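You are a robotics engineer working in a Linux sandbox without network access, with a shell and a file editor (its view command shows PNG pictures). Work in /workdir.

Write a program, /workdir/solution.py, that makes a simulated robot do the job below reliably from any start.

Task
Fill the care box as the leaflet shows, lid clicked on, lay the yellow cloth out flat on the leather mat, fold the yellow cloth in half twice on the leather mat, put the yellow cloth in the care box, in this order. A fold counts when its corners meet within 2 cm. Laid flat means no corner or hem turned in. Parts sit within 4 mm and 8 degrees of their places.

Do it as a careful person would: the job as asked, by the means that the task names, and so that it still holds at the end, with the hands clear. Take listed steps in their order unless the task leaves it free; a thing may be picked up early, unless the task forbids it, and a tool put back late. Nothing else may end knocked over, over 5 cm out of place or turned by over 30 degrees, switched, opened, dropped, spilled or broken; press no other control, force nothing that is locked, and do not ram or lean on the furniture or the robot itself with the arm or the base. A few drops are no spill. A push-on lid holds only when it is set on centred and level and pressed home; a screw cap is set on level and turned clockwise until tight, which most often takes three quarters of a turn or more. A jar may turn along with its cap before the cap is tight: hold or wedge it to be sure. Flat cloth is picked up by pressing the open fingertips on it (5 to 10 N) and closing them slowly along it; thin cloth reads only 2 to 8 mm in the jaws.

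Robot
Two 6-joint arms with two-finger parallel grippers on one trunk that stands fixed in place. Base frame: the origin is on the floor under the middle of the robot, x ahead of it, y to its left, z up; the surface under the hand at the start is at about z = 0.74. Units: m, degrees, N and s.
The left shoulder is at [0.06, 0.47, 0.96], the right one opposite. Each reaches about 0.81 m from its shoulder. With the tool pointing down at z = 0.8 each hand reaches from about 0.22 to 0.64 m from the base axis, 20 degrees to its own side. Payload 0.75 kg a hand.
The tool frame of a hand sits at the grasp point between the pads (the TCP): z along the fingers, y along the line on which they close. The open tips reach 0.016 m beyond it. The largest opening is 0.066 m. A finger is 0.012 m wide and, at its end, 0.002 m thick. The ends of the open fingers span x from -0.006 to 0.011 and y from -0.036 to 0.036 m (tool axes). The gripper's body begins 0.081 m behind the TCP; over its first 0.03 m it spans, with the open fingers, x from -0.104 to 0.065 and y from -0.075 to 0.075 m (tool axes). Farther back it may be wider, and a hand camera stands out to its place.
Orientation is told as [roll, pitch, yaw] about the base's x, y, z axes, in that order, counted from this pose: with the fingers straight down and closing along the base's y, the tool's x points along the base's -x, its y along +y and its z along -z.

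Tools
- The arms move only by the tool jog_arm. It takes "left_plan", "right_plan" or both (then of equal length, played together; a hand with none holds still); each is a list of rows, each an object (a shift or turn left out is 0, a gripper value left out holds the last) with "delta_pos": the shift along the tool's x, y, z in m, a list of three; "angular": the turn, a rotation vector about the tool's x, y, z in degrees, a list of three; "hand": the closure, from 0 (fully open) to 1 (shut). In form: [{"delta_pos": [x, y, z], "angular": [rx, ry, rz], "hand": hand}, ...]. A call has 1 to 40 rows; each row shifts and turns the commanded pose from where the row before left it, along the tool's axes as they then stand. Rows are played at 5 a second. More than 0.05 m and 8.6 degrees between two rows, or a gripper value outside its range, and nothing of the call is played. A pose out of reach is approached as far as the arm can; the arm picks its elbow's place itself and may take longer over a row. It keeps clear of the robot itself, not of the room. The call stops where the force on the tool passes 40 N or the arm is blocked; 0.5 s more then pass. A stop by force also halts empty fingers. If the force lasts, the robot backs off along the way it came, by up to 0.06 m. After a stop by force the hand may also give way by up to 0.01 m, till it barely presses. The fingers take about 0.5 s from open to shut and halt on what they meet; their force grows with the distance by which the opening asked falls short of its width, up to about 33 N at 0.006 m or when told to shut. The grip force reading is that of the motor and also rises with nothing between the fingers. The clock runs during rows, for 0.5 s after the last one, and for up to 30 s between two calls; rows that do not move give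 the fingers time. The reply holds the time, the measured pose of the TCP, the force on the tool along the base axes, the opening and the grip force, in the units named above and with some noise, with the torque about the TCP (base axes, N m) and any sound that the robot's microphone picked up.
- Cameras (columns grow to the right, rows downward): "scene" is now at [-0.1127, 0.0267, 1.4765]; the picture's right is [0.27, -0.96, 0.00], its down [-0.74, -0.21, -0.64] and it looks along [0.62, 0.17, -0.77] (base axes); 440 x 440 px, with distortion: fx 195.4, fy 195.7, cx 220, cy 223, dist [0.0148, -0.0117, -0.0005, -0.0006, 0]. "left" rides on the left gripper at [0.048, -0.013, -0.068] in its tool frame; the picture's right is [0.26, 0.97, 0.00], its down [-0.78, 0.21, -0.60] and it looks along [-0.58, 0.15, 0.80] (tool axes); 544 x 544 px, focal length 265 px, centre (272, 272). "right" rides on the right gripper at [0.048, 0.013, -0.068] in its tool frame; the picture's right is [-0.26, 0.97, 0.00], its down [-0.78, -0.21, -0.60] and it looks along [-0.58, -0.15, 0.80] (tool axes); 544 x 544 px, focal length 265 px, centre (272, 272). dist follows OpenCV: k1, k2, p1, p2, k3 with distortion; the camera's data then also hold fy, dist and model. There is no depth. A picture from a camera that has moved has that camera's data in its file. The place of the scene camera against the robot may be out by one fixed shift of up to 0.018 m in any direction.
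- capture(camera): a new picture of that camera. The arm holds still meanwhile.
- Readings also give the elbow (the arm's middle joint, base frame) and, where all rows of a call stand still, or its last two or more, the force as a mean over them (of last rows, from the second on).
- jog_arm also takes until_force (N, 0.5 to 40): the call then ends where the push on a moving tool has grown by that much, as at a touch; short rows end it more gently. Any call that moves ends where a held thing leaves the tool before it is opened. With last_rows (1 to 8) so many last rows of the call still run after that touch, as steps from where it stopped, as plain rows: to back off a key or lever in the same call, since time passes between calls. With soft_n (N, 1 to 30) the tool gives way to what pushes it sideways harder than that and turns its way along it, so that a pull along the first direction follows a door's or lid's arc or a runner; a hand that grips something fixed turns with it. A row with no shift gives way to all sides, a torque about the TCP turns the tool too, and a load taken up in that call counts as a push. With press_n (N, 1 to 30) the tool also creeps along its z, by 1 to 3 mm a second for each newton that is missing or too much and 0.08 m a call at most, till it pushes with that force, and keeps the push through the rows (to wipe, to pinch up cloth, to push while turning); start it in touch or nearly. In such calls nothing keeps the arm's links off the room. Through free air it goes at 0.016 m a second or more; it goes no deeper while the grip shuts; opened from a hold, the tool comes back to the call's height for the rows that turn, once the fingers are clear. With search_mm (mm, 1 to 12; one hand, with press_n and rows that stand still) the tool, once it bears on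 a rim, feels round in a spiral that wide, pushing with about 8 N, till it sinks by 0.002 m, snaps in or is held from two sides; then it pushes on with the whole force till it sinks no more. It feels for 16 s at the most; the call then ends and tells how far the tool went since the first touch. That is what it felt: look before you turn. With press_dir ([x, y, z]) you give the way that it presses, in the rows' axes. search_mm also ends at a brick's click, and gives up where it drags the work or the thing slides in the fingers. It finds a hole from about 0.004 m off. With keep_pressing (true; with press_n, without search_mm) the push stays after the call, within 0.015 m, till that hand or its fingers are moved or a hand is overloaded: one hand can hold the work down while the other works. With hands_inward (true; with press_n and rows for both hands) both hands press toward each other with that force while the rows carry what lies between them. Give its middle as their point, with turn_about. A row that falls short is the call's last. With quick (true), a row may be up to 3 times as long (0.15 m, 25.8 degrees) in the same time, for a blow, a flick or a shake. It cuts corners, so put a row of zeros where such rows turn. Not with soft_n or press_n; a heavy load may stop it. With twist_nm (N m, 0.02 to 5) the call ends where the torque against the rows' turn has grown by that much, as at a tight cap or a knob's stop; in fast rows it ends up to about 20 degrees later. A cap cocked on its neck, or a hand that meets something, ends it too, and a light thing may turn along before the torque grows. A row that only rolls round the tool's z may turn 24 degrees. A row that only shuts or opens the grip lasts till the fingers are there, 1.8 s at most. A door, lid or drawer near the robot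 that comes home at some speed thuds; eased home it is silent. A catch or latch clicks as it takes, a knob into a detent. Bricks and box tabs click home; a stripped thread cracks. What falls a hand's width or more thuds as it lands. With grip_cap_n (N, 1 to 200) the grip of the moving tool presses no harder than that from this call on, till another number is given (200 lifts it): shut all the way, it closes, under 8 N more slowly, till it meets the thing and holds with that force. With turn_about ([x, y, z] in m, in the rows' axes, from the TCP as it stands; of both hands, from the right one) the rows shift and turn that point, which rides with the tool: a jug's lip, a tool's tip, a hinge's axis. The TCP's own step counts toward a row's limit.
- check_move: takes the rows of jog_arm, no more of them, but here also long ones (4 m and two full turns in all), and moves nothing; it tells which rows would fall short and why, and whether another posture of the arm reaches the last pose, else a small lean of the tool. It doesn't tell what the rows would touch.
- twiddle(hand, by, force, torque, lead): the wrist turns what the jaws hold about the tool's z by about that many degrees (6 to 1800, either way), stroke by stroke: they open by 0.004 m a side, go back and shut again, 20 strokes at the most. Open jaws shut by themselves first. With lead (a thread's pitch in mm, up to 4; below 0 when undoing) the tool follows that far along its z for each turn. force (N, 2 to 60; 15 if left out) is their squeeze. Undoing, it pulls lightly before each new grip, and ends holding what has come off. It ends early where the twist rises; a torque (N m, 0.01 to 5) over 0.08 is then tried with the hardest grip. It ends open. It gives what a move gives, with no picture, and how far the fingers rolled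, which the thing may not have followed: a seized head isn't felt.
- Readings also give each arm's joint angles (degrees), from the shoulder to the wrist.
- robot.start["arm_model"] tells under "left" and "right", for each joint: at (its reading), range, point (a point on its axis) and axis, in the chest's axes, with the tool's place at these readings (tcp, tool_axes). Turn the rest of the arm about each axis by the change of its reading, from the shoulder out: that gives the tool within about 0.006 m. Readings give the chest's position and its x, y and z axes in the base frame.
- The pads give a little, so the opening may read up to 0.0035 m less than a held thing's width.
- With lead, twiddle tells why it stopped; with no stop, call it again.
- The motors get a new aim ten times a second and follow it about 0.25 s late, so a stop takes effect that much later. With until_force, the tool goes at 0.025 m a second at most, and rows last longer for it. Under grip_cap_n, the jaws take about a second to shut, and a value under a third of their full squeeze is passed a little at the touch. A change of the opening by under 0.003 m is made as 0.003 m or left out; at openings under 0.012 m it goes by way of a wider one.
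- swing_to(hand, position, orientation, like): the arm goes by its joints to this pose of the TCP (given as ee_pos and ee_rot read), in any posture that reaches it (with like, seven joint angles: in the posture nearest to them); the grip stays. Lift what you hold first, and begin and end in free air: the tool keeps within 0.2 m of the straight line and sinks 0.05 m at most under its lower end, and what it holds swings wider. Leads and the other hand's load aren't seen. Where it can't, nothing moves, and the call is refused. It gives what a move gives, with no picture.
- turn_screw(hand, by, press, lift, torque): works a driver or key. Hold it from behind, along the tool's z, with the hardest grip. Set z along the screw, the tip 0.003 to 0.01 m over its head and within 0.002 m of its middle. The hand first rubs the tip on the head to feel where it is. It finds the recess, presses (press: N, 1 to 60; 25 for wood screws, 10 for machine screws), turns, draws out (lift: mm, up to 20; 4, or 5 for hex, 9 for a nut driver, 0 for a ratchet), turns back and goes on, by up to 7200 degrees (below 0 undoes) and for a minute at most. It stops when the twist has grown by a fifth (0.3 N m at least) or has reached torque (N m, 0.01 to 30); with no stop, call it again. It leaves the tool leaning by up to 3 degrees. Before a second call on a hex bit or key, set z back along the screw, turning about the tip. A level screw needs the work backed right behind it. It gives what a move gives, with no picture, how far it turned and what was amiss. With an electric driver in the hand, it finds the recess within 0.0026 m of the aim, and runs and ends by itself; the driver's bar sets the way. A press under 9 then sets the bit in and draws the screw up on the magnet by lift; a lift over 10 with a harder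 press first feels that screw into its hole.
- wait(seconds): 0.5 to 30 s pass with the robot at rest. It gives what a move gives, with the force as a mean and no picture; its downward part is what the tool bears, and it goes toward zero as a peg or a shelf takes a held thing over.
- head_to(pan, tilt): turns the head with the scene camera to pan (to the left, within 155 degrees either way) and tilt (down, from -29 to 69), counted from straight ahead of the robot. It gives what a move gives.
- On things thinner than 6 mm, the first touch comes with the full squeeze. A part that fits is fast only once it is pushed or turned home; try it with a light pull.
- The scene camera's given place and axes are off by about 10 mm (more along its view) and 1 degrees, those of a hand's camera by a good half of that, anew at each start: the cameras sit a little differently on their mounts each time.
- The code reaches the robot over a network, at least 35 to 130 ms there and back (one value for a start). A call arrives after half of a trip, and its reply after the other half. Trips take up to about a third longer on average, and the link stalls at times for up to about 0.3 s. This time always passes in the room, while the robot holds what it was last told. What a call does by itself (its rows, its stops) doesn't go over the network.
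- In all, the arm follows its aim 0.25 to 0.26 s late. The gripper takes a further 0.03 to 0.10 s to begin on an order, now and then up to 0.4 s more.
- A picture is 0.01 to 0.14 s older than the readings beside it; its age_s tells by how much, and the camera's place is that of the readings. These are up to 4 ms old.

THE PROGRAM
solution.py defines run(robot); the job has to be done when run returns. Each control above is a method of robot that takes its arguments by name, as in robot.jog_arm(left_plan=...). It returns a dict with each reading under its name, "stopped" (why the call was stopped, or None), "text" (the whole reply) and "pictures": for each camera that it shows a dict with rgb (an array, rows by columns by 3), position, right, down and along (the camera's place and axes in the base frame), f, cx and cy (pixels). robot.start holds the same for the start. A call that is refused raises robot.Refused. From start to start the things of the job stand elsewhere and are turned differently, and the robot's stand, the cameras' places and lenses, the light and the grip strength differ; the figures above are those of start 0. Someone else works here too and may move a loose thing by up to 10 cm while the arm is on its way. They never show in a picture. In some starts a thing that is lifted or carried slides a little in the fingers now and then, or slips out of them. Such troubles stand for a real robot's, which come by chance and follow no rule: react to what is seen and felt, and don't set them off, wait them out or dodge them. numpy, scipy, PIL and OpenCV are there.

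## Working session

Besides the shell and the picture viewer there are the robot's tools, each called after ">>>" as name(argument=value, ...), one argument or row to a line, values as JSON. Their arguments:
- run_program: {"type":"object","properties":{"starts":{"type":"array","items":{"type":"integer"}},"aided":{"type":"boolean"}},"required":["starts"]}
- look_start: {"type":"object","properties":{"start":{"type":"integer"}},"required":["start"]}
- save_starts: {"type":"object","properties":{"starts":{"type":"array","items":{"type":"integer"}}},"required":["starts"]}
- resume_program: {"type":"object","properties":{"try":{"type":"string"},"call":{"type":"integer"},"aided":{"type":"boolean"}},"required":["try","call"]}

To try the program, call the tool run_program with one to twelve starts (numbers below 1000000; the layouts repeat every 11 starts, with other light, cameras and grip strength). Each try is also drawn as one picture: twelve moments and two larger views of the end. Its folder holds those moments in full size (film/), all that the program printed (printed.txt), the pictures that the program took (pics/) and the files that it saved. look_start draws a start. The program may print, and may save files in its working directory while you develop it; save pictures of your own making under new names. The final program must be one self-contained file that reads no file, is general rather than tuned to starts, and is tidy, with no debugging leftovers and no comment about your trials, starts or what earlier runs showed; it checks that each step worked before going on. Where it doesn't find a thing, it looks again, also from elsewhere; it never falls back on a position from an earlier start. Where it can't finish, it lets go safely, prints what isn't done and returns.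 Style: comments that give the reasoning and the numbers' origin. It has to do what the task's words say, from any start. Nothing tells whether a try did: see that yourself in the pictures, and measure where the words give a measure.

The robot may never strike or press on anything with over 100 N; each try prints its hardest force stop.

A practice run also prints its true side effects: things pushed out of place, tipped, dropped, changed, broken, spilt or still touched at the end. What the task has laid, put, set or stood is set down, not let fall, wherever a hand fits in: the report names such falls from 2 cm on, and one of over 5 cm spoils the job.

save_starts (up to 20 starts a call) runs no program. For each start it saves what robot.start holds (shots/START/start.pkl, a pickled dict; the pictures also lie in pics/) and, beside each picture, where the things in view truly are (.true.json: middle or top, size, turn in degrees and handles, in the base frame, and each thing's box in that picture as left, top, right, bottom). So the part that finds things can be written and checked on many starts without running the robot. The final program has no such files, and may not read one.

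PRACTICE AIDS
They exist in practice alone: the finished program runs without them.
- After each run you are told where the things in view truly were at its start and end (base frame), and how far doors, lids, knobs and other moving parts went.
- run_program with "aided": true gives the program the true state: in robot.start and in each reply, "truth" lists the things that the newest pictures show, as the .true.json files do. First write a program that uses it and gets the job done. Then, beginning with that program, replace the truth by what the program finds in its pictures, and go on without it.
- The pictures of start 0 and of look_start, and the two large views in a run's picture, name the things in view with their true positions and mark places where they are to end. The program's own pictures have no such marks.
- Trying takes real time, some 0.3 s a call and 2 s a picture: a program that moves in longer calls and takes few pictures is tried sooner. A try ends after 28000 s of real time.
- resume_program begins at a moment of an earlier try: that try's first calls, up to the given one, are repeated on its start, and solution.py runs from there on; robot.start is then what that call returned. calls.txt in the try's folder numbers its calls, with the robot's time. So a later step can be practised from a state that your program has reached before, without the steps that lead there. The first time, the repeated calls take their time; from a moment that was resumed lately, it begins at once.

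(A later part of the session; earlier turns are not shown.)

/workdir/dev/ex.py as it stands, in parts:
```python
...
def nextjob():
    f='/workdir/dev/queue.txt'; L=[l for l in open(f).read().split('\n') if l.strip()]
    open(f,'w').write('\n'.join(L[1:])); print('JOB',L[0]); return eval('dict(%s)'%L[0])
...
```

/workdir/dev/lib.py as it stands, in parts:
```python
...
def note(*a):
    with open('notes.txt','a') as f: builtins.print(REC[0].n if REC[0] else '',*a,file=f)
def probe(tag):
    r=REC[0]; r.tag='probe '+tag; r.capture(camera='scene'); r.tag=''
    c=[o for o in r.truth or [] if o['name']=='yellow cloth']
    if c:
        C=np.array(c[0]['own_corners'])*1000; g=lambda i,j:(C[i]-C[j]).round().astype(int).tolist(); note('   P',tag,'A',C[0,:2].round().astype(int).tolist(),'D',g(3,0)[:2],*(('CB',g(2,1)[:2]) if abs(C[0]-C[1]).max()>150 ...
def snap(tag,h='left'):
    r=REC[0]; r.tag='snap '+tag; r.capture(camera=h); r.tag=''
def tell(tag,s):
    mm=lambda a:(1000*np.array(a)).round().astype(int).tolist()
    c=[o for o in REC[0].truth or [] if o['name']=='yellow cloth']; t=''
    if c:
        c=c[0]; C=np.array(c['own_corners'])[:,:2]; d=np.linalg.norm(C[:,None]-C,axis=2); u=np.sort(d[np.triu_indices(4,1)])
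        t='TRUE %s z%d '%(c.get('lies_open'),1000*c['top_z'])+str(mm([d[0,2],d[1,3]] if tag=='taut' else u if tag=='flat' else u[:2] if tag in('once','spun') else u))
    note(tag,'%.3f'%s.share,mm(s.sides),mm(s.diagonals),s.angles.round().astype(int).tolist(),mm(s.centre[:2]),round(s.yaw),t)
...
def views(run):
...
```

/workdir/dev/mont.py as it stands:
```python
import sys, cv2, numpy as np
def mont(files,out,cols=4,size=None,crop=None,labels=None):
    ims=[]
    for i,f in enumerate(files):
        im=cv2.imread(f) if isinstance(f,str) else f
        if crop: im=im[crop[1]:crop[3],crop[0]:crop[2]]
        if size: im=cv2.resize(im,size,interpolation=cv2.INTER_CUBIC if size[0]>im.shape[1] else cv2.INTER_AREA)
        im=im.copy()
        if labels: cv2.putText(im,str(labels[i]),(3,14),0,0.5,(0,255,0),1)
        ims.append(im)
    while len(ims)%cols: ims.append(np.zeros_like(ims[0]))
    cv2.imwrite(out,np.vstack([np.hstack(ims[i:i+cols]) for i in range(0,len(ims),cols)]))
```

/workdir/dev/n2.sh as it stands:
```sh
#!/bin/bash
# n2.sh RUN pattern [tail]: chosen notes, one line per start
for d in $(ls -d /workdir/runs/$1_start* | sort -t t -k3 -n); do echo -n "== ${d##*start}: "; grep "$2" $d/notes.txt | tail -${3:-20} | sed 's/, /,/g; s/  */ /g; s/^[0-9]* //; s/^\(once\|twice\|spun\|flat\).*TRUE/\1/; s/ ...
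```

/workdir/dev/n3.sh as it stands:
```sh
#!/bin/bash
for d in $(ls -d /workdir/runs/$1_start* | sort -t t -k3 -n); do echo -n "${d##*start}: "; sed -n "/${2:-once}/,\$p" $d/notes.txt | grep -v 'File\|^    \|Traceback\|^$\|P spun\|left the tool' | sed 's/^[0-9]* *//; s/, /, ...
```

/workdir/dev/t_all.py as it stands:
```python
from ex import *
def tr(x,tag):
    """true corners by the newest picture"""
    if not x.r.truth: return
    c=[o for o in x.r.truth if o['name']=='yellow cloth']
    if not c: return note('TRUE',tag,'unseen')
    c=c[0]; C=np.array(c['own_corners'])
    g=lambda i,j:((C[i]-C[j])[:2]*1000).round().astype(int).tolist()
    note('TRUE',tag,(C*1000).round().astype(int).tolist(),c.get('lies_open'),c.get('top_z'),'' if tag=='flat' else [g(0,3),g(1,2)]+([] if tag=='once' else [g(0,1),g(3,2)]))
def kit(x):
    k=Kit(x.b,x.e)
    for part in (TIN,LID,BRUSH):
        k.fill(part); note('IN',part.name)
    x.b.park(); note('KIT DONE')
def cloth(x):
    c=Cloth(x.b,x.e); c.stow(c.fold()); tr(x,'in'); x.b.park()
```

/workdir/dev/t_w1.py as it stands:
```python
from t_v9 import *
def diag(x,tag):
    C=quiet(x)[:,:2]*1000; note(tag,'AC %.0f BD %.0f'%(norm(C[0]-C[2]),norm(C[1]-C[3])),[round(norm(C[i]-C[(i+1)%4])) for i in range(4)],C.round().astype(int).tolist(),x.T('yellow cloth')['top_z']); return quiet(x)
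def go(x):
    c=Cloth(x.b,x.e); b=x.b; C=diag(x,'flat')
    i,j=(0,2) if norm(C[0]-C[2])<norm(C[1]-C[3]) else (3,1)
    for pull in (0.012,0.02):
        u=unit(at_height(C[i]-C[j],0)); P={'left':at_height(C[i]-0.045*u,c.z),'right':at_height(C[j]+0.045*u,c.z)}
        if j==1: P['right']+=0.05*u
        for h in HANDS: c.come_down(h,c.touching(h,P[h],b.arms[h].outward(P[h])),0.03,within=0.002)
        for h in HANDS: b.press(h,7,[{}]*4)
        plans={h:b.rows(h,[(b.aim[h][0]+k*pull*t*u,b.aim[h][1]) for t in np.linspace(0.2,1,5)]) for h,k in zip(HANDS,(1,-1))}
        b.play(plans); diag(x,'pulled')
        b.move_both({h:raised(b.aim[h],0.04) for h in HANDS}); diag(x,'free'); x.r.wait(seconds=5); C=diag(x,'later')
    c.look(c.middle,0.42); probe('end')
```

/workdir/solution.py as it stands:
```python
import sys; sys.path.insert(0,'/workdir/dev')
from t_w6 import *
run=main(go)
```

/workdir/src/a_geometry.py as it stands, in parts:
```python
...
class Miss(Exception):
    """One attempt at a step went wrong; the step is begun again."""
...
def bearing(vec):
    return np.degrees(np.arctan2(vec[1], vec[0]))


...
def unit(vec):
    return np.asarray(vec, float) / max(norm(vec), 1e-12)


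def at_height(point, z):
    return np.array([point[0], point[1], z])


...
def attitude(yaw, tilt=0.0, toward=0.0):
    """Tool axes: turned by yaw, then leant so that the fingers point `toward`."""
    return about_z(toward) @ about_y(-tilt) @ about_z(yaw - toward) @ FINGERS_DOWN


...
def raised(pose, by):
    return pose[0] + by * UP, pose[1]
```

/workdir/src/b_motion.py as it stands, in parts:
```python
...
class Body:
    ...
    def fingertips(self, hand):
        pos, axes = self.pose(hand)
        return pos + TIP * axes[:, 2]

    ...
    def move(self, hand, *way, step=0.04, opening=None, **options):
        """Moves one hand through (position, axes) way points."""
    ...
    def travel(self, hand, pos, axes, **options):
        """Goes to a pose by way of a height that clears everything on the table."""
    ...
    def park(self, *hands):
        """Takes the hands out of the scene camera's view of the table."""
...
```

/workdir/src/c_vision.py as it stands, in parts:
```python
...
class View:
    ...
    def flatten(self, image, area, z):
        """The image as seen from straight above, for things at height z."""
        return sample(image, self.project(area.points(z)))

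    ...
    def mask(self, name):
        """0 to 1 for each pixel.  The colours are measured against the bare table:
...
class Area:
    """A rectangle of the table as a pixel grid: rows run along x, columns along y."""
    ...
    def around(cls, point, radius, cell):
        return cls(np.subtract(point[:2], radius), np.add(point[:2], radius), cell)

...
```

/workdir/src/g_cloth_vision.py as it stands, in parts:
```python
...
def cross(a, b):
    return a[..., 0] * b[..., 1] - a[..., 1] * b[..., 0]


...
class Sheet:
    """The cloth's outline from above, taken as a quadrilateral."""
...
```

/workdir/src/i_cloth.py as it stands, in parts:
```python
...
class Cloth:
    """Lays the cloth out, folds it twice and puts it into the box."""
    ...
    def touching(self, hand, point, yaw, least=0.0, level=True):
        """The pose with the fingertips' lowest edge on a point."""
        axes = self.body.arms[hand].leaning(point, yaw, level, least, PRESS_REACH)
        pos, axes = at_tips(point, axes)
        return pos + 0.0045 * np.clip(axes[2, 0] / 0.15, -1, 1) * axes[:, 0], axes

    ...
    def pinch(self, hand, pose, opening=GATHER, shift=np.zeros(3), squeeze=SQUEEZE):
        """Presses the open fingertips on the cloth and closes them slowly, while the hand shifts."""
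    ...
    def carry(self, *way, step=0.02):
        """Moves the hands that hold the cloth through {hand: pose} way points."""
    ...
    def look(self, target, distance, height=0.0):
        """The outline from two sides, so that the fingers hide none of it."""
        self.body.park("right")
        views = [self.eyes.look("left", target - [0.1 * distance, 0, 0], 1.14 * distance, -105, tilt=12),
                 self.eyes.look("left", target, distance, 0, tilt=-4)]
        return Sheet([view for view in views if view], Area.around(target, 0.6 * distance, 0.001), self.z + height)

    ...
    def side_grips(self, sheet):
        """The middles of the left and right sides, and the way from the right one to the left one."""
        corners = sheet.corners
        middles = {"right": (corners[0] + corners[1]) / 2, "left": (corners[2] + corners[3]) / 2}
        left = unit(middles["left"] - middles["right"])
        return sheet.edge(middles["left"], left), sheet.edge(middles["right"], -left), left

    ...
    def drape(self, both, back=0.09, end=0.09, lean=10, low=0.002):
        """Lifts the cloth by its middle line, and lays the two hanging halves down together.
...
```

>>> resume_program(
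  try="137_start5",
  call=154,
  aided=true,
)

```text
start 5: the program ran to its end; ended at 347 s after 63 calls; force stops 0; side effects: none; picture: runs/141_start5/film.png
truly, at the start (base frame, m): care box middle [0.471, 0.415, 0.753], turned -11.0 degrees; polish tin middle [0.521, -0.056, 0.759], turned 172.0 degrees; polish brush middle [0.608, -0.087, 0.757], turned 102.0 degrees; polish tin lid middle [0.522, -0.142, 0.745], turned 95.0 degrees; yellow cloth middle [0.389, -0.132, 0.758], its own corners [[0.358, -0.022, 0.741], [0.364, -0.124, 0.741], [0.49, -0.228, 0.741], [0.319, -0.151, 0.741]], 24% lying open; leather mat top [0.455, 0.195, 0.742], turned -90.0 degrees; care box top [0.464, 0.378, 0.747], turned -11.0 degrees; drip pan middle [0.315, -0.26, 0.745], turned -90.0 degrees; drip pan middle [0.41, -0.26, 0.745], turned -90.0 degrees; drip pan middle [0.315, -0.355, 0.745], turned -90.0 degrees; drip pan middle [0.5, -0.307, 0.745], turned -90.0 degrees; drip pan middle [0.41, -0.355, 0.745], turned -90.0 degrees; short candle arm middle [0.585, -0.32, 0.767], turned -90.0 degrees
truly, at the end (base frame, m): care box middle [0.45, 0.501, 0.751], turned -91.0 degrees; polish tin middle [0.521, -0.056, 0.759], turned 172.0 degrees; polish brush middle [0.608, -0.087, 0.757], turned 102.0 degrees; polish tin lid middle [0.522, -0.142, 0.745], turned 95.0 degrees; yellow cloth middle [0.436, 0.185, 0.751], its own corners [[0.41, 0.235, 0.744], [0.488, 0.248, 0.744], [0.457, 0.27, 0.759], [0.341, 0.252, 0.743]], 35% lying open; leather mat top [0.455, 0.195, 0.742], turned -90.0 degrees; care box top [0.413, 0.502, 0.745], turned -91.0 degrees; drip pan middle [0.315, -0.355, 0.745], turned -90.0 degrees; drip pan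 middle [0.41, -0.355, 0.745], turned -90.0 degrees; long candle arm middle [0.31, -0.595, 0.769], turned -90.0 degrees; drip pan middle [0.315, -0.26, 0.745], turned -90.0 degrees; drip pan middle [0.41, -0.26, 0.745], turned -90.0 degrees; drip pan middle [0.5, -0.307, 0.745], turned -90.0 degrees; candlestick foot middle [0.49, -0.595, 0.819], turned -90.0 degrees; care kit leaflet middle [0.821, 0.158, 0.873], turned -92.0 degrees; short candle arm middle [0.585, -0.32, 0.767], turned -90.0 degrees
JOB T=[(60,13,26)]*3
```

>>> resume_program(
  try="137_start9",
  call=153,
  aided=true,
)

```text
start 9: the program ran to its end; ended at 343 s after 65 calls; force stops 0; side effects: none; picture: runs/142_start9/film.png
truly, at the start (base frame, m): care box middle [0.414, 0.419, 0.753], turned 177.0 degrees; polish tin middle [0.59, -0.036, 0.759], turned -91.0 degrees; polish brush middle [0.645, -0.203, 0.757], turned -90.0 degrees; polish tin lid middle [0.522, -0.143, 0.745], turned 49.0 degrees; yellow cloth middle [0.389, -0.132, 0.758], its own corners [[0.358, -0.022, 0.741], [0.364, -0.124, 0.741], [0.49, -0.229, 0.741], [0.319, -0.151, 0.741]], 24% lying open; leather mat top [0.455, 0.195, 0.742], turned -90.0 degrees; care box top [0.416, 0.456, 0.746], turned 177.0 degrees; long candle arm middle [0.31, -0.595, 0.769], turned -90.0 degrees; candlestick foot middle [0.49, -0.595, 0.819], turned -90.0 degrees; care kit leaflet middle [0.771, 0.144, 0.873], turned -89.0 degrees; drip pan middle [0.41, -0.355, 0.745], turned -90.0 degrees; drip pan middle [0.315, -0.355, 0.745], turned -90.0 degrees
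truly, at the end (base frame, m): care box middle [0.444, 0.502, 0.751], turned -90.0 degrees; polish tin middle [0.59, -0.036, 0.759], turned -91.0 degrees; polish brush middle [0.645, -0.203, 0.757], turned -90.0 degrees; polish tin lid middle [0.522, -0.143, 0.745], turned 49.0 degrees; yellow cloth middle [0.427, 0.145, 0.748], its own corners [[0.36, 0.217, 0.743], [0.51, 0.248, 0.743], [0.545, 0.234, 0.743], [0.307, 0.201, 0.743]], 46% lying open; leather mat top [0.455, 0.195, 0.742], turned -90.0 degrees; care box top [0.407, 0.502, 0.745], turned -90.0 degrees; drip pan middle [0.315, -0.355, 0.745], turned -90.0 degrees; drip pan middle [0.41, -0.355, 0.745], turned -90.0 degrees; long candle arm middle [0.31, -0.595, 0.769], turned -90.0 degrees; drip pan middle [0.315, -0.26, 0.745], turned -90.0 degrees; drip pan middle [0.41, -0.26, 0.745], turned -90.0 degrees; care kit leaflet middle [0.771, 0.144, 0.873], turned -89.0 degrees; drip pan middle [0.5, -0.307, 0.745], turned -90.0 degrees; candlestick foot middle [0.49, -0.595, 0.819], turned -90.0 degrees; short candle arm middle [0.585, -0.32, 0.767], turned -90.0 degrees
JOB T=[(64,13,28)]*3
```

```bash
cd /workdir; for r in 141 142; do dev/n2.sh $r 'T \|rose\|STOP\|Err'; done; python3 dev/k5.py 141,142 g0,u0,g1,u1,g2,u2 6 220
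```

```text
== 5: rose 2 2.7|T 60 13 26 w 2.5>2.5 [18,-37,-31,17]|rose 2 3.7|T 60 13 26 w 4.3>3.2 [25,-15,0,25]|rose 2 5.1|T 60 13 26 w 1.8>1.8 [27,14,8,23]|
== 9: rose 1 1.7|T 64 13 28 w 9.5>9.5 [28,-17,-18,28]|rose 2 1.9|T 64 13 28 w 9.5>9.5 [-2,-25,-19,-1]|rose 1 3.1|T 64 13 28 w 8.5>8.5 [23,41,12,21]|
```

View /workdir/dev/m.png

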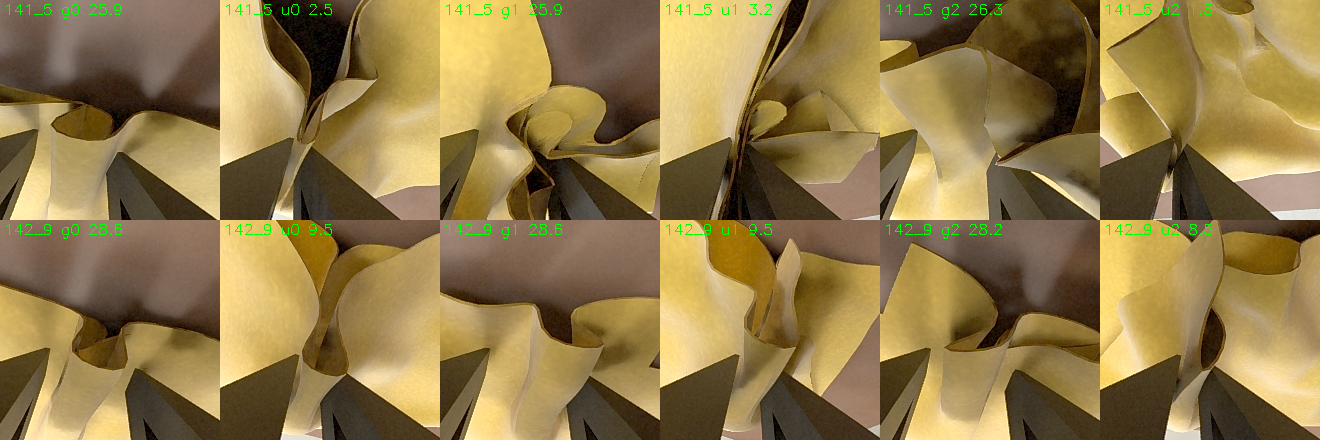

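```bash
cd /workdir; cat dev/t_v9.py; cat dev/t_w3.py dev/t_w4.py
```

```text
from t_v7 import *
def grip2(x,c,s,ops=(0.066,),ins=(0.011,0.014),leans=(22,35),tw=0.0,opr=0.044,force=7,sq=15):
    b=c.body; L,R,left=c.side_grips(s); ahead=np.cross(left,UP)
    for k,op in enumerate(ops):
        if k: b.set_opening(['left'],0.02,2); b.shift('left',0.025*UP,step=0.012); b.set_opening(['left'],op,grip_cap_n=200)
        ok=c.pinch('left',c.touching('left',L-ins[0]*left+tw*ahead,bearing(-left),leans[0]),op,force=force,squeeze=sq); snap(x,'shut' if k==len(ops)-1 else 'first')
    if not ok: raise Miss('left')
    if not c.pinch('right',c.touching('right',R+ins[1]*left,bearing(left),leans[1]),opr): raise Miss('right')
def tent2(x,c,dl=10,back=0.09,end=0.08,top=0.165,lead=0.0,low=0.016,dr=10,more=0.0):
    b=c.body; held={h:(b.fingertips(h),b.pose(h)[1]) for h in HANDS}
    left=unit(at_height(held['left'][0]-held['right'][0],0)); near=np.cross(UP,left)
    def both(nearer,height,lean,lead=0.0):
        turn={h:rot(np.radians(lean*(1 if h=='left' else dr/dl))*np.cross(UP,near)) for h in HANDS}
        return {h:(t+nearer*near+(height-(h=='left')*lead)*UP-TIP*turn[h]@A[:,2],turn[h]@A) for h,(t,A) in held.items()}
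    c.carry(both(0,0.04,1),step=0.012); snap(x,'4cm')
    c.carry(both(0,top,5,lead),step=0.012); probe('up')
    c.carry(both(-back,top-0.005,dl,lead),*(both((back+end)*t-back,0.15-(0.15-low)*t,dl,lead*(1-t)) for t in np.linspace(0,1,6)),step=0.012); probe('down')
    if more: c.carry(both(end+more,low,dl),step=0.008); probe('more')
    snap(x,'down'); note('q',[np.round(b.state[h+'_joint angles'][4:]).astype(int).tolist() for h in HANDS],[(1000*b.fingertips(h)).round().tolist() for h in HANDS])
    b.set_opening(HANDS,0.02,3)
    b.move_both({h:(b.aim[h][0]-0.03*b.aim[h][1][:,2],b.aim[h][1]) for h in HANDS},{h:(b.aim[h][0]+0.07*k*left+0.07*UP,b.aim[h][1]) for h,k in zip(HANDS,(1,-1))},step=0.012)
    b.set_opening(HANDS,MAX_OPEN,grip_cap_n=200)
    s=c.look(c.middle-[0.02,0.06,0],0.28,0.004); tell('twice',s); probe('end')
def go(x):
    c=Cloth(x.b,x.e); Sheet.is_rectangle=lambda *a:True
    J=nextjob(); note(J); s=c.look(at_height([c.middle[0],c.middle[1]-0.06],c.z),0.36,0.001); probe('spun')
    TJ={k:J.pop(k) for k in ('dl','back','end','top','lead','low') if k in J}
    grip2(x,c,s,**J); tent2(x,c,**TJ)
from t_w1 import *
def spin(x,c,s,y=-0.06):
    place=at_height([c.middle[0],c.middle[1]+y],s.centre[2])
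    c.slide(s.centre,place,s.yaw-45,98-s.yaw)
    s=c.look(place,0.36,0.001); tell('spun',s); probe('spun'); return s
def go(x):
    c=Cloth(x.b,x.e); b=x.b; Sheet.is_rectangle=lambda *a:True
    s=c.look(c.middle,0.34,0.001); s=spin(x,c,s); grip2(x,c,s,ops=(0.044,)); tent2(x,c)
from t_w3 import *
def go(x):
    c=Cloth(x.b,x.e); J=nextjob(); note(J); tent2(x,c,**J)
```

```bash
cd /workdir; cat > dev/t_w7.py <<'EOF'
from t_all import *
def go(x):
    c=Cloth(x.b,x.e); b=x.b; J=nextjob(); note(J); Sheet.is_rectangle=lambda *a:True
    place=at_height([c.middle[0],c.middle[1]-0.06],c.z)
    s=c.look(place,0.36,0.001); tell('spun',s); probe('spun')
    hems,crease,left=c.side_grips(s); h=J.get('h',0.04)
    b.park('left') if 0 else b.move('left',(at_height(hems+0.06*left,0.95),attitude(bearing(-left))))
    if not c.pinch('right',c.touching('right',crease+0.012*left,bearing(left),35)): raise Miss('crease')
    r0=b.aim['right']; held={'right':(b.fingertips('right'),b.pose('right')[1])}
    b.move('right',(r0[0]+h*UP+(0.135-np.sqrt(0.135**2-h*h))*J.get('push',1.0)*left,r0[1]),step=0.012)
    pose=c.touching('left',hems-J.get('ins',0.014)*left,bearing(-left),22)
    b.travel('left',*raised(pose,0.03),opening=GATHER); snap('pre'); probe('pre')
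    if not c.pinch('left',pose,J.get('op',GATHER)): raise Miss('hems')
    snap('shut'); held['left']=(b.fingertips('left'),b.pose('left')[1])
    near=np.cross(UP,unit(at_height(held['left'][0]-held['right'][0],0)))
    def both(nearer,height,lean):
        turn=rot(np.radians(lean)*np.cross(UP,near))
        return {hand:(t+nearer*near+height*UP-TIP*turn@A[:,2],turn@A) for hand,(t,A) in held.items()}
    c.carry(both(0,0.06,1),step=0.012); snap('6cm')
    c.drape(both,back=0.09,end=0.1)
    s=c.look(place-[0.02,0,0],0.28,0.004); tell('twice',s); probe('end')
EOF
sed -i 's/t_w6/t_w7/' solution.py
cat > dev/queue.txt <<'EOF'
h=0.04
h=0.06
h=0.04
h=0.06
EOF
```

```text
(no output)
```

>>> resume_program(
  try="137_start5",
  call=154,
  aided=true,
)

```text
start 5: the program ran to its end; ended at 338 s after 43 calls; force stops 0; side effects: none; picture: runs/143_start5/film.png
truly, at the start (base frame, m): care box middle [0.471, 0.415, 0.753], turned -11.0 degrees; polish tin middle [0.521, -0.056, 0.759], turned 172.0 degrees; polish brush middle [0.608, -0.087, 0.757], turned 102.0 degrees; polish tin lid middle [0.522, -0.142, 0.745], turned 95.0 degrees; yellow cloth middle [0.389, -0.132, 0.758], its own corners [[0.358, -0.022, 0.741], [0.364, -0.124, 0.741], [0.49, -0.228, 0.741], [0.319, -0.151, 0.741]], 24% lying open; leather mat top [0.455, 0.195, 0.742], turned -90.0 degrees; care box top [0.464, 0.378, 0.747], turned -11.0 degrees; drip pan middle [0.315, -0.26, 0.745], turned -90.0 degrees; drip pan middle [0.41, -0.26, 0.745], turned -90.0 degrees; drip pan middle [0.315, -0.355, 0.745], turned -90.0 degrees; drip pan middle [0.5, -0.307, 0.745], turned -90.0 degrees; drip pan middle [0.41, -0.355, 0.745], turned -90.0 degrees; short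 candle arm middle [0.585, -0.32, 0.767], turned -90.0 degrees
truly, at the end (base frame, m): care box middle [0.45, 0.501, 0.751], turned -91.0 degrees; polish tin middle [0.521, -0.056, 0.759], turned 172.0 degrees; polish brush middle [0.608, -0.087, 0.757], turned 102.0 degrees; polish tin lid middle [0.522, -0.142, 0.745], turned 95.0 degrees; yellow cloth middle [0.394, 0.141, 0.746], its own corners [[0.435, 0.223, 0.743], [0.447, 0.225, 0.744], [0.451, 0.228, 0.743], [0.452, 0.216, 0.743]], 26% lying open; leather mat top [0.455, 0.195, 0.742], turned -90.0 degrees; care box top [0.413, 0.502, 0.745], turned -91.0 degrees; drip pan middle [0.315, -0.355, 0.745], turned -90.0 degrees; drip pan middle [0.41, -0.355, 0.745], turned -90.0 degrees; long candle arm middle [0.31, -0.595, 0.769], turned -90.0 degrees; drip pan middle [0.315, -0.26, 0.745], turned -90.0 degrees; drip pan middle [0.41, -0.26, 0.745], turned -90.0 degrees; drip pan middle [0.5, -0.307, 0.745], turned -90.0 degrees; candlestick foot middle [0.49, -0.595, 0.819], turned -90.0 degrees; short candle arm middle [0.585, -0.32, 0.767], turned -90.0 degrees; care kit leaflet middle [0.821, 0.158, 0.873], turned -92.0 degrees
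JOB h=0.04
```

>>> resume_program(
  try="137_start9",
  call=153,
  aided=true,
)

```text
start 9: the program ran to its end; ended at 338 s after 44 calls; force stops 0; side effects: none; picture: runs/144_start9/film.png
truly, at the start (base frame, m): care box middle [0.414, 0.419, 0.753], turned 177.0 degrees; polish tin middle [0.59, -0.036, 0.759], turned -91.0 degrees; polish brush middle [0.645, -0.203, 0.757], turned -90.0 degrees; polish tin lid middle [0.522, -0.143, 0.745], turned 49.0 degrees; yellow cloth middle [0.389, -0.132, 0.758], its own corners [[0.358, -0.022, 0.741], [0.364, -0.124, 0.741], [0.49, -0.229, 0.741], [0.319, -0.151, 0.741]], 24% lying open; leather mat top [0.455, 0.195, 0.742], turned -90.0 degrees; care box top [0.416, 0.456, 0.746], turned 177.0 degrees; long candle arm middle [0.31, -0.595, 0.769], turned -90.0 degrees; candlestick foot middle [0.49, -0.595, 0.819], turned -90.0 degrees; care kit leaflet middle [0.771, 0.144, 0.873], turned -89.0 degrees; drip pan middle [0.41, -0.355, 0.745], turned -90.0 degrees; drip pan middle [0.315, -0.355, 0.745], turned -90.0 degrees
truly, at the end (base frame, m): care box middle [0.444, 0.502, 0.751], turned -90.0 degrees; polish tin middle [0.59, -0.036, 0.759], turned -91.0 degrees; polish brush middle [0.645, -0.203, 0.757], turned -90.0 degrees; polish tin lid middle [0.522, -0.143, 0.745], turned 49.0 degrees; yellow cloth middle [0.388, 0.128, 0.746], its own corners [[0.421, 0.22, 0.743], [0.449, 0.196, 0.745], [0.45, 0.21, 0.743], [0.436, 0.21, 0.743]], 27% lying open; leather mat top [0.455, 0.195, 0.742], turned -90.0 degrees; care box top [0.407, 0.502, 0.745], turned -90.0 degrees; drip pan middle [0.315, -0.355, 0.745], turned -90.0 degrees; drip pan middle [0.41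, -0.355, 0.745], turned -90.0 degrees; long candle arm middle [0.31, -0.595, 0.769], turned -90.0 degrees; drip pan middle [0.315, -0.26, 0.745], turned -90.0 degrees; drip pan middle [0.41, -0.26, 0.745], turned -90.0 degrees; drip pan middle [0.5, -0.307, 0.745], turned -90.0 degrees; care kit leaflet middle [0.771, 0.144, 0.873], turned -89.0 degrees; candlestick foot middle [0.49, -0.595, 0.819], turned -90.0 degrees; short candle arm middle [0.585, -0.32, 0.767], turned -90.0 degrees
JOB h=0.06
```

```bash
cd /workdir; for r in 143 144; do dev/n3.sh $r spun; done; python3 dev/k5.py 143,144 Wpre,shut,6cm,end 4 300
```

```text
5: spun z755 [3,6]|r 41|w25|pre D [-3,-4] CB [-2,3] 780|l 22|w25|up D [-2,-13] B [30,0,11] C [30,4,4] 926|q [[40,8,-75],[75,24,-112]] [756,754]|twice z764 [5,10,12,12,17,18]|end D [17,-7] B [12,2,1] C [16,5,0] 764|
9: spun z755 [2,5]|r 38|w31|pre D [-3,-4] CB [1,2] 800|l 22|w31|up D [-5,-20] B [23,-23,-9] C [21,-10,-16] 930|q [[42,7,-79],[63,20,-105]] [754,754]|twice z759 [14,14,18,19,31,37]|end D [15,-10] B [28,-24,2] C [29,-10,0] 759|
```

View /workdir/dev/m.png

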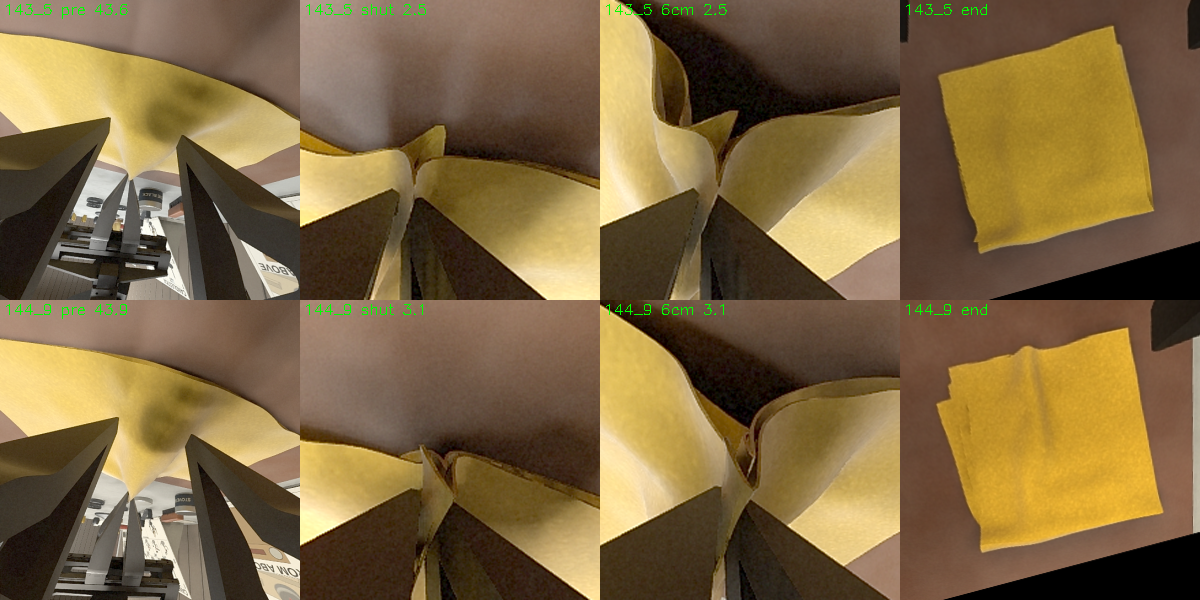

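```bash
cd /workdir; cat src/f_eyes.py | sed -n 1,70p; grep -n "class View" -A75 src/c_vision.py; grep -h "flat" runs/137_start{0,1,4,15,3,5}/notes.txt | cut -c1-170
```

```text
class Eyes:
    """Takes pictures and finds the things of the job in them."""

    def __init__(self, body):
        self.body = body
        pictures = body.robot.start["pictures"]
        self.cameras = {h: Camera(pictures[h], body.arms[h], body.reading(h)) for h in HANDS}
        self.cameras["scene"] = Camera(pictures["scene"])
        self.mat = self.box = None

    def shoot(self, name):
        if name in HANDS:                       # the hand creeps on a little after a move
            self.body.play({name: [{}] * 2})
        return View(self.body.robot.capture(camera=name)["pictures"][name], self.cameras[name])

    def overview(self):
        self.body.park()
        return self.shoot("scene")

    def viewpoint(self, hand, target, distance, yaw, tilt=0.0, floor=0.1):
        """A pose from which the hand camera sees `target` above the fingers, or None."""
        arm = self.body.arms[hand]
        sight = unit([-0.27, -0.07 * arm.sign, 0.96])        # towards the picture's upper middle
        for tilt in np.arange(tilt, 56, 3.0):
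            axes = attitude(yaw, tilt, arm.outward(target))
            pos = target - axes @ (distance * sight + self.cameras[hand].in_tool()[0])
            pos[2] = max(pos[2], TABLE_Z + floor)
            if arm.reaches(pos, axes) and pos[0] < 0.6:      # the leaflets stand beyond x = 0.72
                return pos, axes
        return None

    def look(self, hand, target, distance, yaw=None, **limits):
        yaw = self.body.arms[hand].outward(target) if yaw is None else yaw
        pose = self.viewpoint(hand, np.asarray(target, float), distance, yaw, **limits)
        if pose is None:
            return None
        self.body.travel(hand, *pose)
        return self.shoot(hand)

    def survey(self):
        """Calibrates both arms and all cameras on the mat and the box."""
        body = self.body
        body.park()
        body.set_opening(HANDS, MAX_OPEN)
        for pan, tilt in ((12, 53), (16, 50), (8, 56), (20, 55)):
            body.state = body.robot.head_to(pan=pan, tilt=tilt)
            scene = self.shoot("scene")
            learn_grey([scene])
            mat, box = rough_mat(scene), rough_box(scene)
            if mat is None or box is None:
                continue
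            views = {"scene": [scene]}
            for hand, target in (("left", (mat[:3] + box[:3]) / 2), ("right", mat[:3] - [0, 0.08, 0])):
                out = body.arms[hand].outward(target)
                # Each joint has to take well-spread angles for its offset to show.
                found = [self.look(hand, target, distance, out + turn, tilt=lean) for turn, lean, distance in (
                    (-140, 25, 0.3), (-85, -12, 0.22), (-45, 30, 0.3), (0, -12, 0.3), (10, 30, 0.24),
                    (60, 0, 0.2), (95, 30, 0.32), (140, 0, 0.24))]
                views[hand] = [view for view in found if view]
                learn_grey(views[hand])
                body.park()
            again = self.shoot("scene")
            moved = [now is None or norm(now[:2] - then[:2]) > 0.01 or abs(wrap(now[3] - then[3])) > 4
                     for now, then in ((rough_mat(again), mat), (rough_box(again), box))]
            if any(moved):
                continue
            self.mat, self.box, share = calibrate(self.cameras, views, mat, box)
            for hand in HANDS:
                body.resync(hand)
            if min(share.values()) > 0.7:
38:class View:
39-    """One picture, with its geometry and with soft masks of what its pixels show."""
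40-
41-    def __init__(self, picture, camera):
42-        self.camera, self.picture = camera, picture
43-        self.rgb = picture["rgb"].astype(np.float32)
44-        self.told = picture_pose(picture)
45-        if camera.arm:                      # the tool's read pose at the moment of the picture
46-            axes = self.told[1] @ camera.mount[1].T
47-            self.told = self.told[0] - axes @ camera.mount[0], axes
48-        smooth = cv2.GaussianBlur(self.rgb, (0, 0), 0.8)
49-        logs = np.log(smooth + 4)
50-        # Colour is judged by log(R/G) and log(G/B), which shade hardly changes.
51-        self.raw = logs[..., 0] - logs[..., 1], logs[..., 1] - logs[..., 2], smooth.mean(2)
52-        self.locate()
53-        self.masks = {}
54-
55-    def locate(self):
56-        """Places the camera by the calibration as it now stands."""
57-        camera = self.camera
58-        if camera.arm:
59-            self.tool = camera.arm.true_pose(*self.told)
60-            pos, axes = camera.in_tool()
61-            self.pos, self.axes = self.tool[0] + self.tool[1] @ pos, self.tool[1] @ axes
62-        else:
63-            self.pos, self.axes = self.told[0] + camera.error[3:], rot(camera.error[:3]) @ self.told[1]
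64-
65-    def pixels(self, local):
66-        """Pixel positions of points given in the camera's axes."""
67-        p = self.picture
68-        depth = np.maximum(local[..., 2], 1e-3)
69-        x, y = local[..., 0] / depth, local[..., 1] / depth
70-        if p.get("dist") is not None:
71-            k1, k2, p1, p2, k3 = p["dist"]
72-            r2 = np.minimum(x * x + y * y, 3.0)
73-            gain = 1 + r2 * (k1 + r2 * (k2 + r2 * k3))
74-            x, y = (x * gain + 2 * p1 * x * y + p2 * (r2 + 2 * x * x),
75-                    y * gain + 2 * p2 * x * y + p1 * (r2 + 2 * y * y))
76-        # The given centre counts from the picture's corner, arrays from a pixel's middle.
77-        return np.stack([p["f"] * x + p["cx"] - 0.5, p.get("fy", p["f"]) * y + p["cy"] - 0.5], -1)
78-
79-    def project(self, points):
80-        return self.pixels((points - self.pos) @ self.axes)
81-
82-    def inside(self, pixels, margin=3):
83-        height, width = self.rgb.shape[:2]
84-        return ((pixels >= margin) & (pixels < np.array([width, height]) - margin)).all(-1)
85-
86-    def flatten(self, image, area, z):
87-        """The image as seen from straight above, for things at height z."""
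88-        return sample(image, self.project(area.points(z)))
89-
90-    def shows(self, area, z):
91-        """1 where the area is in the picture and not behind the open fingers."""
92-        hidden = self.camera.fingers
93-        return self.flatten(np.ones(self.rgb.shape[:2], np.float32) if hidden is None else 1 - hidden, area, z)
94-
95-    def edge_field(self, area=None, z=None):
96-        """Cosine and sine of twice the edges' direction, in the picture or on a level plane.
97-
98-        Faint edges count as much as strong ones, down to the grain of about 0.01 a pixel.
99-        """
100-        logs = np.log(cv2.GaussianBlur(self.rgb, (0, 0), 0.8) + 10)
101-        if area is None:
102-            gy, gx = np.gradient(logs, axis=(0, 1))
103-        else:
104-            middle = at_height(area.low + area.cell * np.array(area.shape) / 2, z)
105-            cells = norm(middle - self.pos) / self.picture["f"] / area.cell
106-            gx, gy = (g * cells for g in np.gradient(self.flatten(logs, area, z), axis=(0, 1)))
107-        power = (gx * gx + gy * gy).sum(2) + 3 * 0.015 ** 2
108-        return np.float32((gx * gx - gy * gy).sum(2) / power), np.float32(2 * (gx * gy).sum(2) / power)
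109-
110-    def from_hand(self):
111-        """The same view in axes that ride with the hand: origin at the TCP, level if the hand is."""
112-        view, axes = copy.copy(self), self.tool[1] @ FINGERS_DOWN
113-        view.pos, view.axes = (self.pos - self.tool[0]) @ axes, axes.T @ self.axes
100 flat 0.919 [284, 285, 289, 287] [412, 397] [96, 104, 75, 103] [419, 188] -2 TRUE 0.97 z751 [284, 286, 292, 294, 399, 418]
    raise Trouble("the cloth does not lie flat")
lib.Trouble: the cloth does not lie flat
88 flat 0.868 [278, 275, 264, 286] [394, 386] [96, 137, 63, 102] [416, 187] -2 TRUE 0.97 z749 [284, 288, 290, 293, 398, 418]
    raise Trouble("the cloth does not lie flat")
lib.Trouble: the cloth does not lie flat
87 flat 0.913 [272, 290, 291, 288] [411, 394] [94, 56, 91, 98] [433, 196] -5 TRUE 0.97 z750 [284, 287, 292, 292, 402, 415]
    raise Trouble("the cloth does not lie flat")
lib.Trouble: the cloth does not lie flat
117 flat 0.944 [284, 283, 293, 281] [413, 392] [106, 102, 100, 96] [430, 196] -5 TRUE 0.95 z751 [283, 286, 286, 293, 394, 417]
    raise Trouble("the cloth does not lie flat")
lib.Trouble: the cloth does not lie flat
89 flat 0.932 [286, 286, 289, 287] [411, 401] [95, 105, 91, 102] [423, 189] -3 TRUE 0.97 z749 [284, 288, 292, 292, 401, 417]
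91 flat 0.966 [286, 288, 291, 286] [410, 404] [102, 107, 100, 107] [431, 196] -3 TRUE 0.99 z747 [287, 289, 293, 293, 406, 416]
```

```bash
cd /workdir; sed -n 113,150p src/c_vision.py; cat > dev/f2.py <<'EOF'
import sys; sys.path.insert(0,'/workdir/dev')
from lib import *
ims=[];lab=[]
for n in sys.argv[1].split(','):
    d,V=views(n); P=d['pics']; k=int([l for l in open(f'/workdir/runs/{n}/notes.txt') if ' flat ' in l][0].split()[0])
    i=max(j for j,p in enumerate(P) if p['n']<=k); vs=[V(i-1),V(i)]
    A=Area.around([0.41,0.185,0],0.25,0.001); s=Sheet(vs,A,0.743)
    for v in vs:
        im=np.clip(v.flatten(v.rgb,A,0.743),0,255).astype(np.uint8)[...,::-1].copy()
        m=np.uint8(v.flatten(v.mask('cloth'),A,0.743)>0.5); cv2.drawContours(im,cv2.findContours(m,cv2.RETR_LIST,cv2.CHAIN_APPROX_NONE)[0],-1,(255,0,0),2)
        ims.append(im[::-1,::-1].copy()); lab.append(n)
mont(ims,'/workdir/dev/m.png',cols=4,size=(330,330),labels=lab)
EOF
python3 dev/f2.py 137_start0,137_start1,137_start4,137_start15
```

```text
        view.pos, view.axes = (self.pos - self.tool[0]) @ axes, axes.T @ self.axes
        return view

    def mask(self, name):
        """0 to 1 for each pixel.  The colours are measured against the bare table:

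                      log(R/G)  log(G/B)
            mat         0.33      0.18
            box         0.18      0.35
            cloth       0.22      0.9 and more (0.5 where it shines)
            brush       0.6       0.4
        """
        if name not in self.masks:
            red, yellow = self.raw[0] - self.camera.grey[0], self.raw[1] - self.camera.grey[1]
            light = self.raw[2] / self.camera.grey[2]
            rust = red - 0.5 * yellow
            lit = soft((light - 0.27) / 0.025)
            self.masks[name] = np.float32({
                "dark": lambda: 1 - soft((light - 0.33) / 0.025),
                "light": lambda: np.log(light + 0.05),
                "grey": lambda: soft((0.09 - abs(red)) / 0.02) * soft((0.13 - abs(yellow)) / 0.03)
                * soft((light - 0.42) / 0.03),
                "mat": lambda: lit * soft((rust - 0.12) / 0.025) * soft((red - 0.15) / 0.03),
                "wood": lambda: lit * soft((yellow - 0.19) / 0.03) * soft((0.75 - yellow) / 0.05)
                * soft((0.12 - rust) / 0.025),
                "cloth": lambda: soft((light - 0.17) / 0.02) * soft((yellow - red - 0.26) / 0.06),
                "reddish": lambda: soft((light - 0.1) / 0.02) * soft((rust - 0.1) / 0.025),
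                "any": lambda: np.ones_like(light),
                "brush": lambda: soft((light - 0.17) / 0.02) * soft((red - 0.46) / 0.03) * soft((rust - 0.2) / 0.03),
            }[name]())
        return self.masks[name]

    def across(self, points, tangents, outward):
        """Pixel positions of edge points, the edge's normals there, and which are in view."""
        at = self.project(points)
        along = self.project(points + 0.0005 * tangents) - at
        normals = along[:, ::-1] * [1, -1] / (np.linalg.norm(along, axis=1)[:, None] + 1e-9)
        normals *= np.sign(((self.project(points + 0.0005 * outward) - at) * normals).sum(1))[:, None]
```

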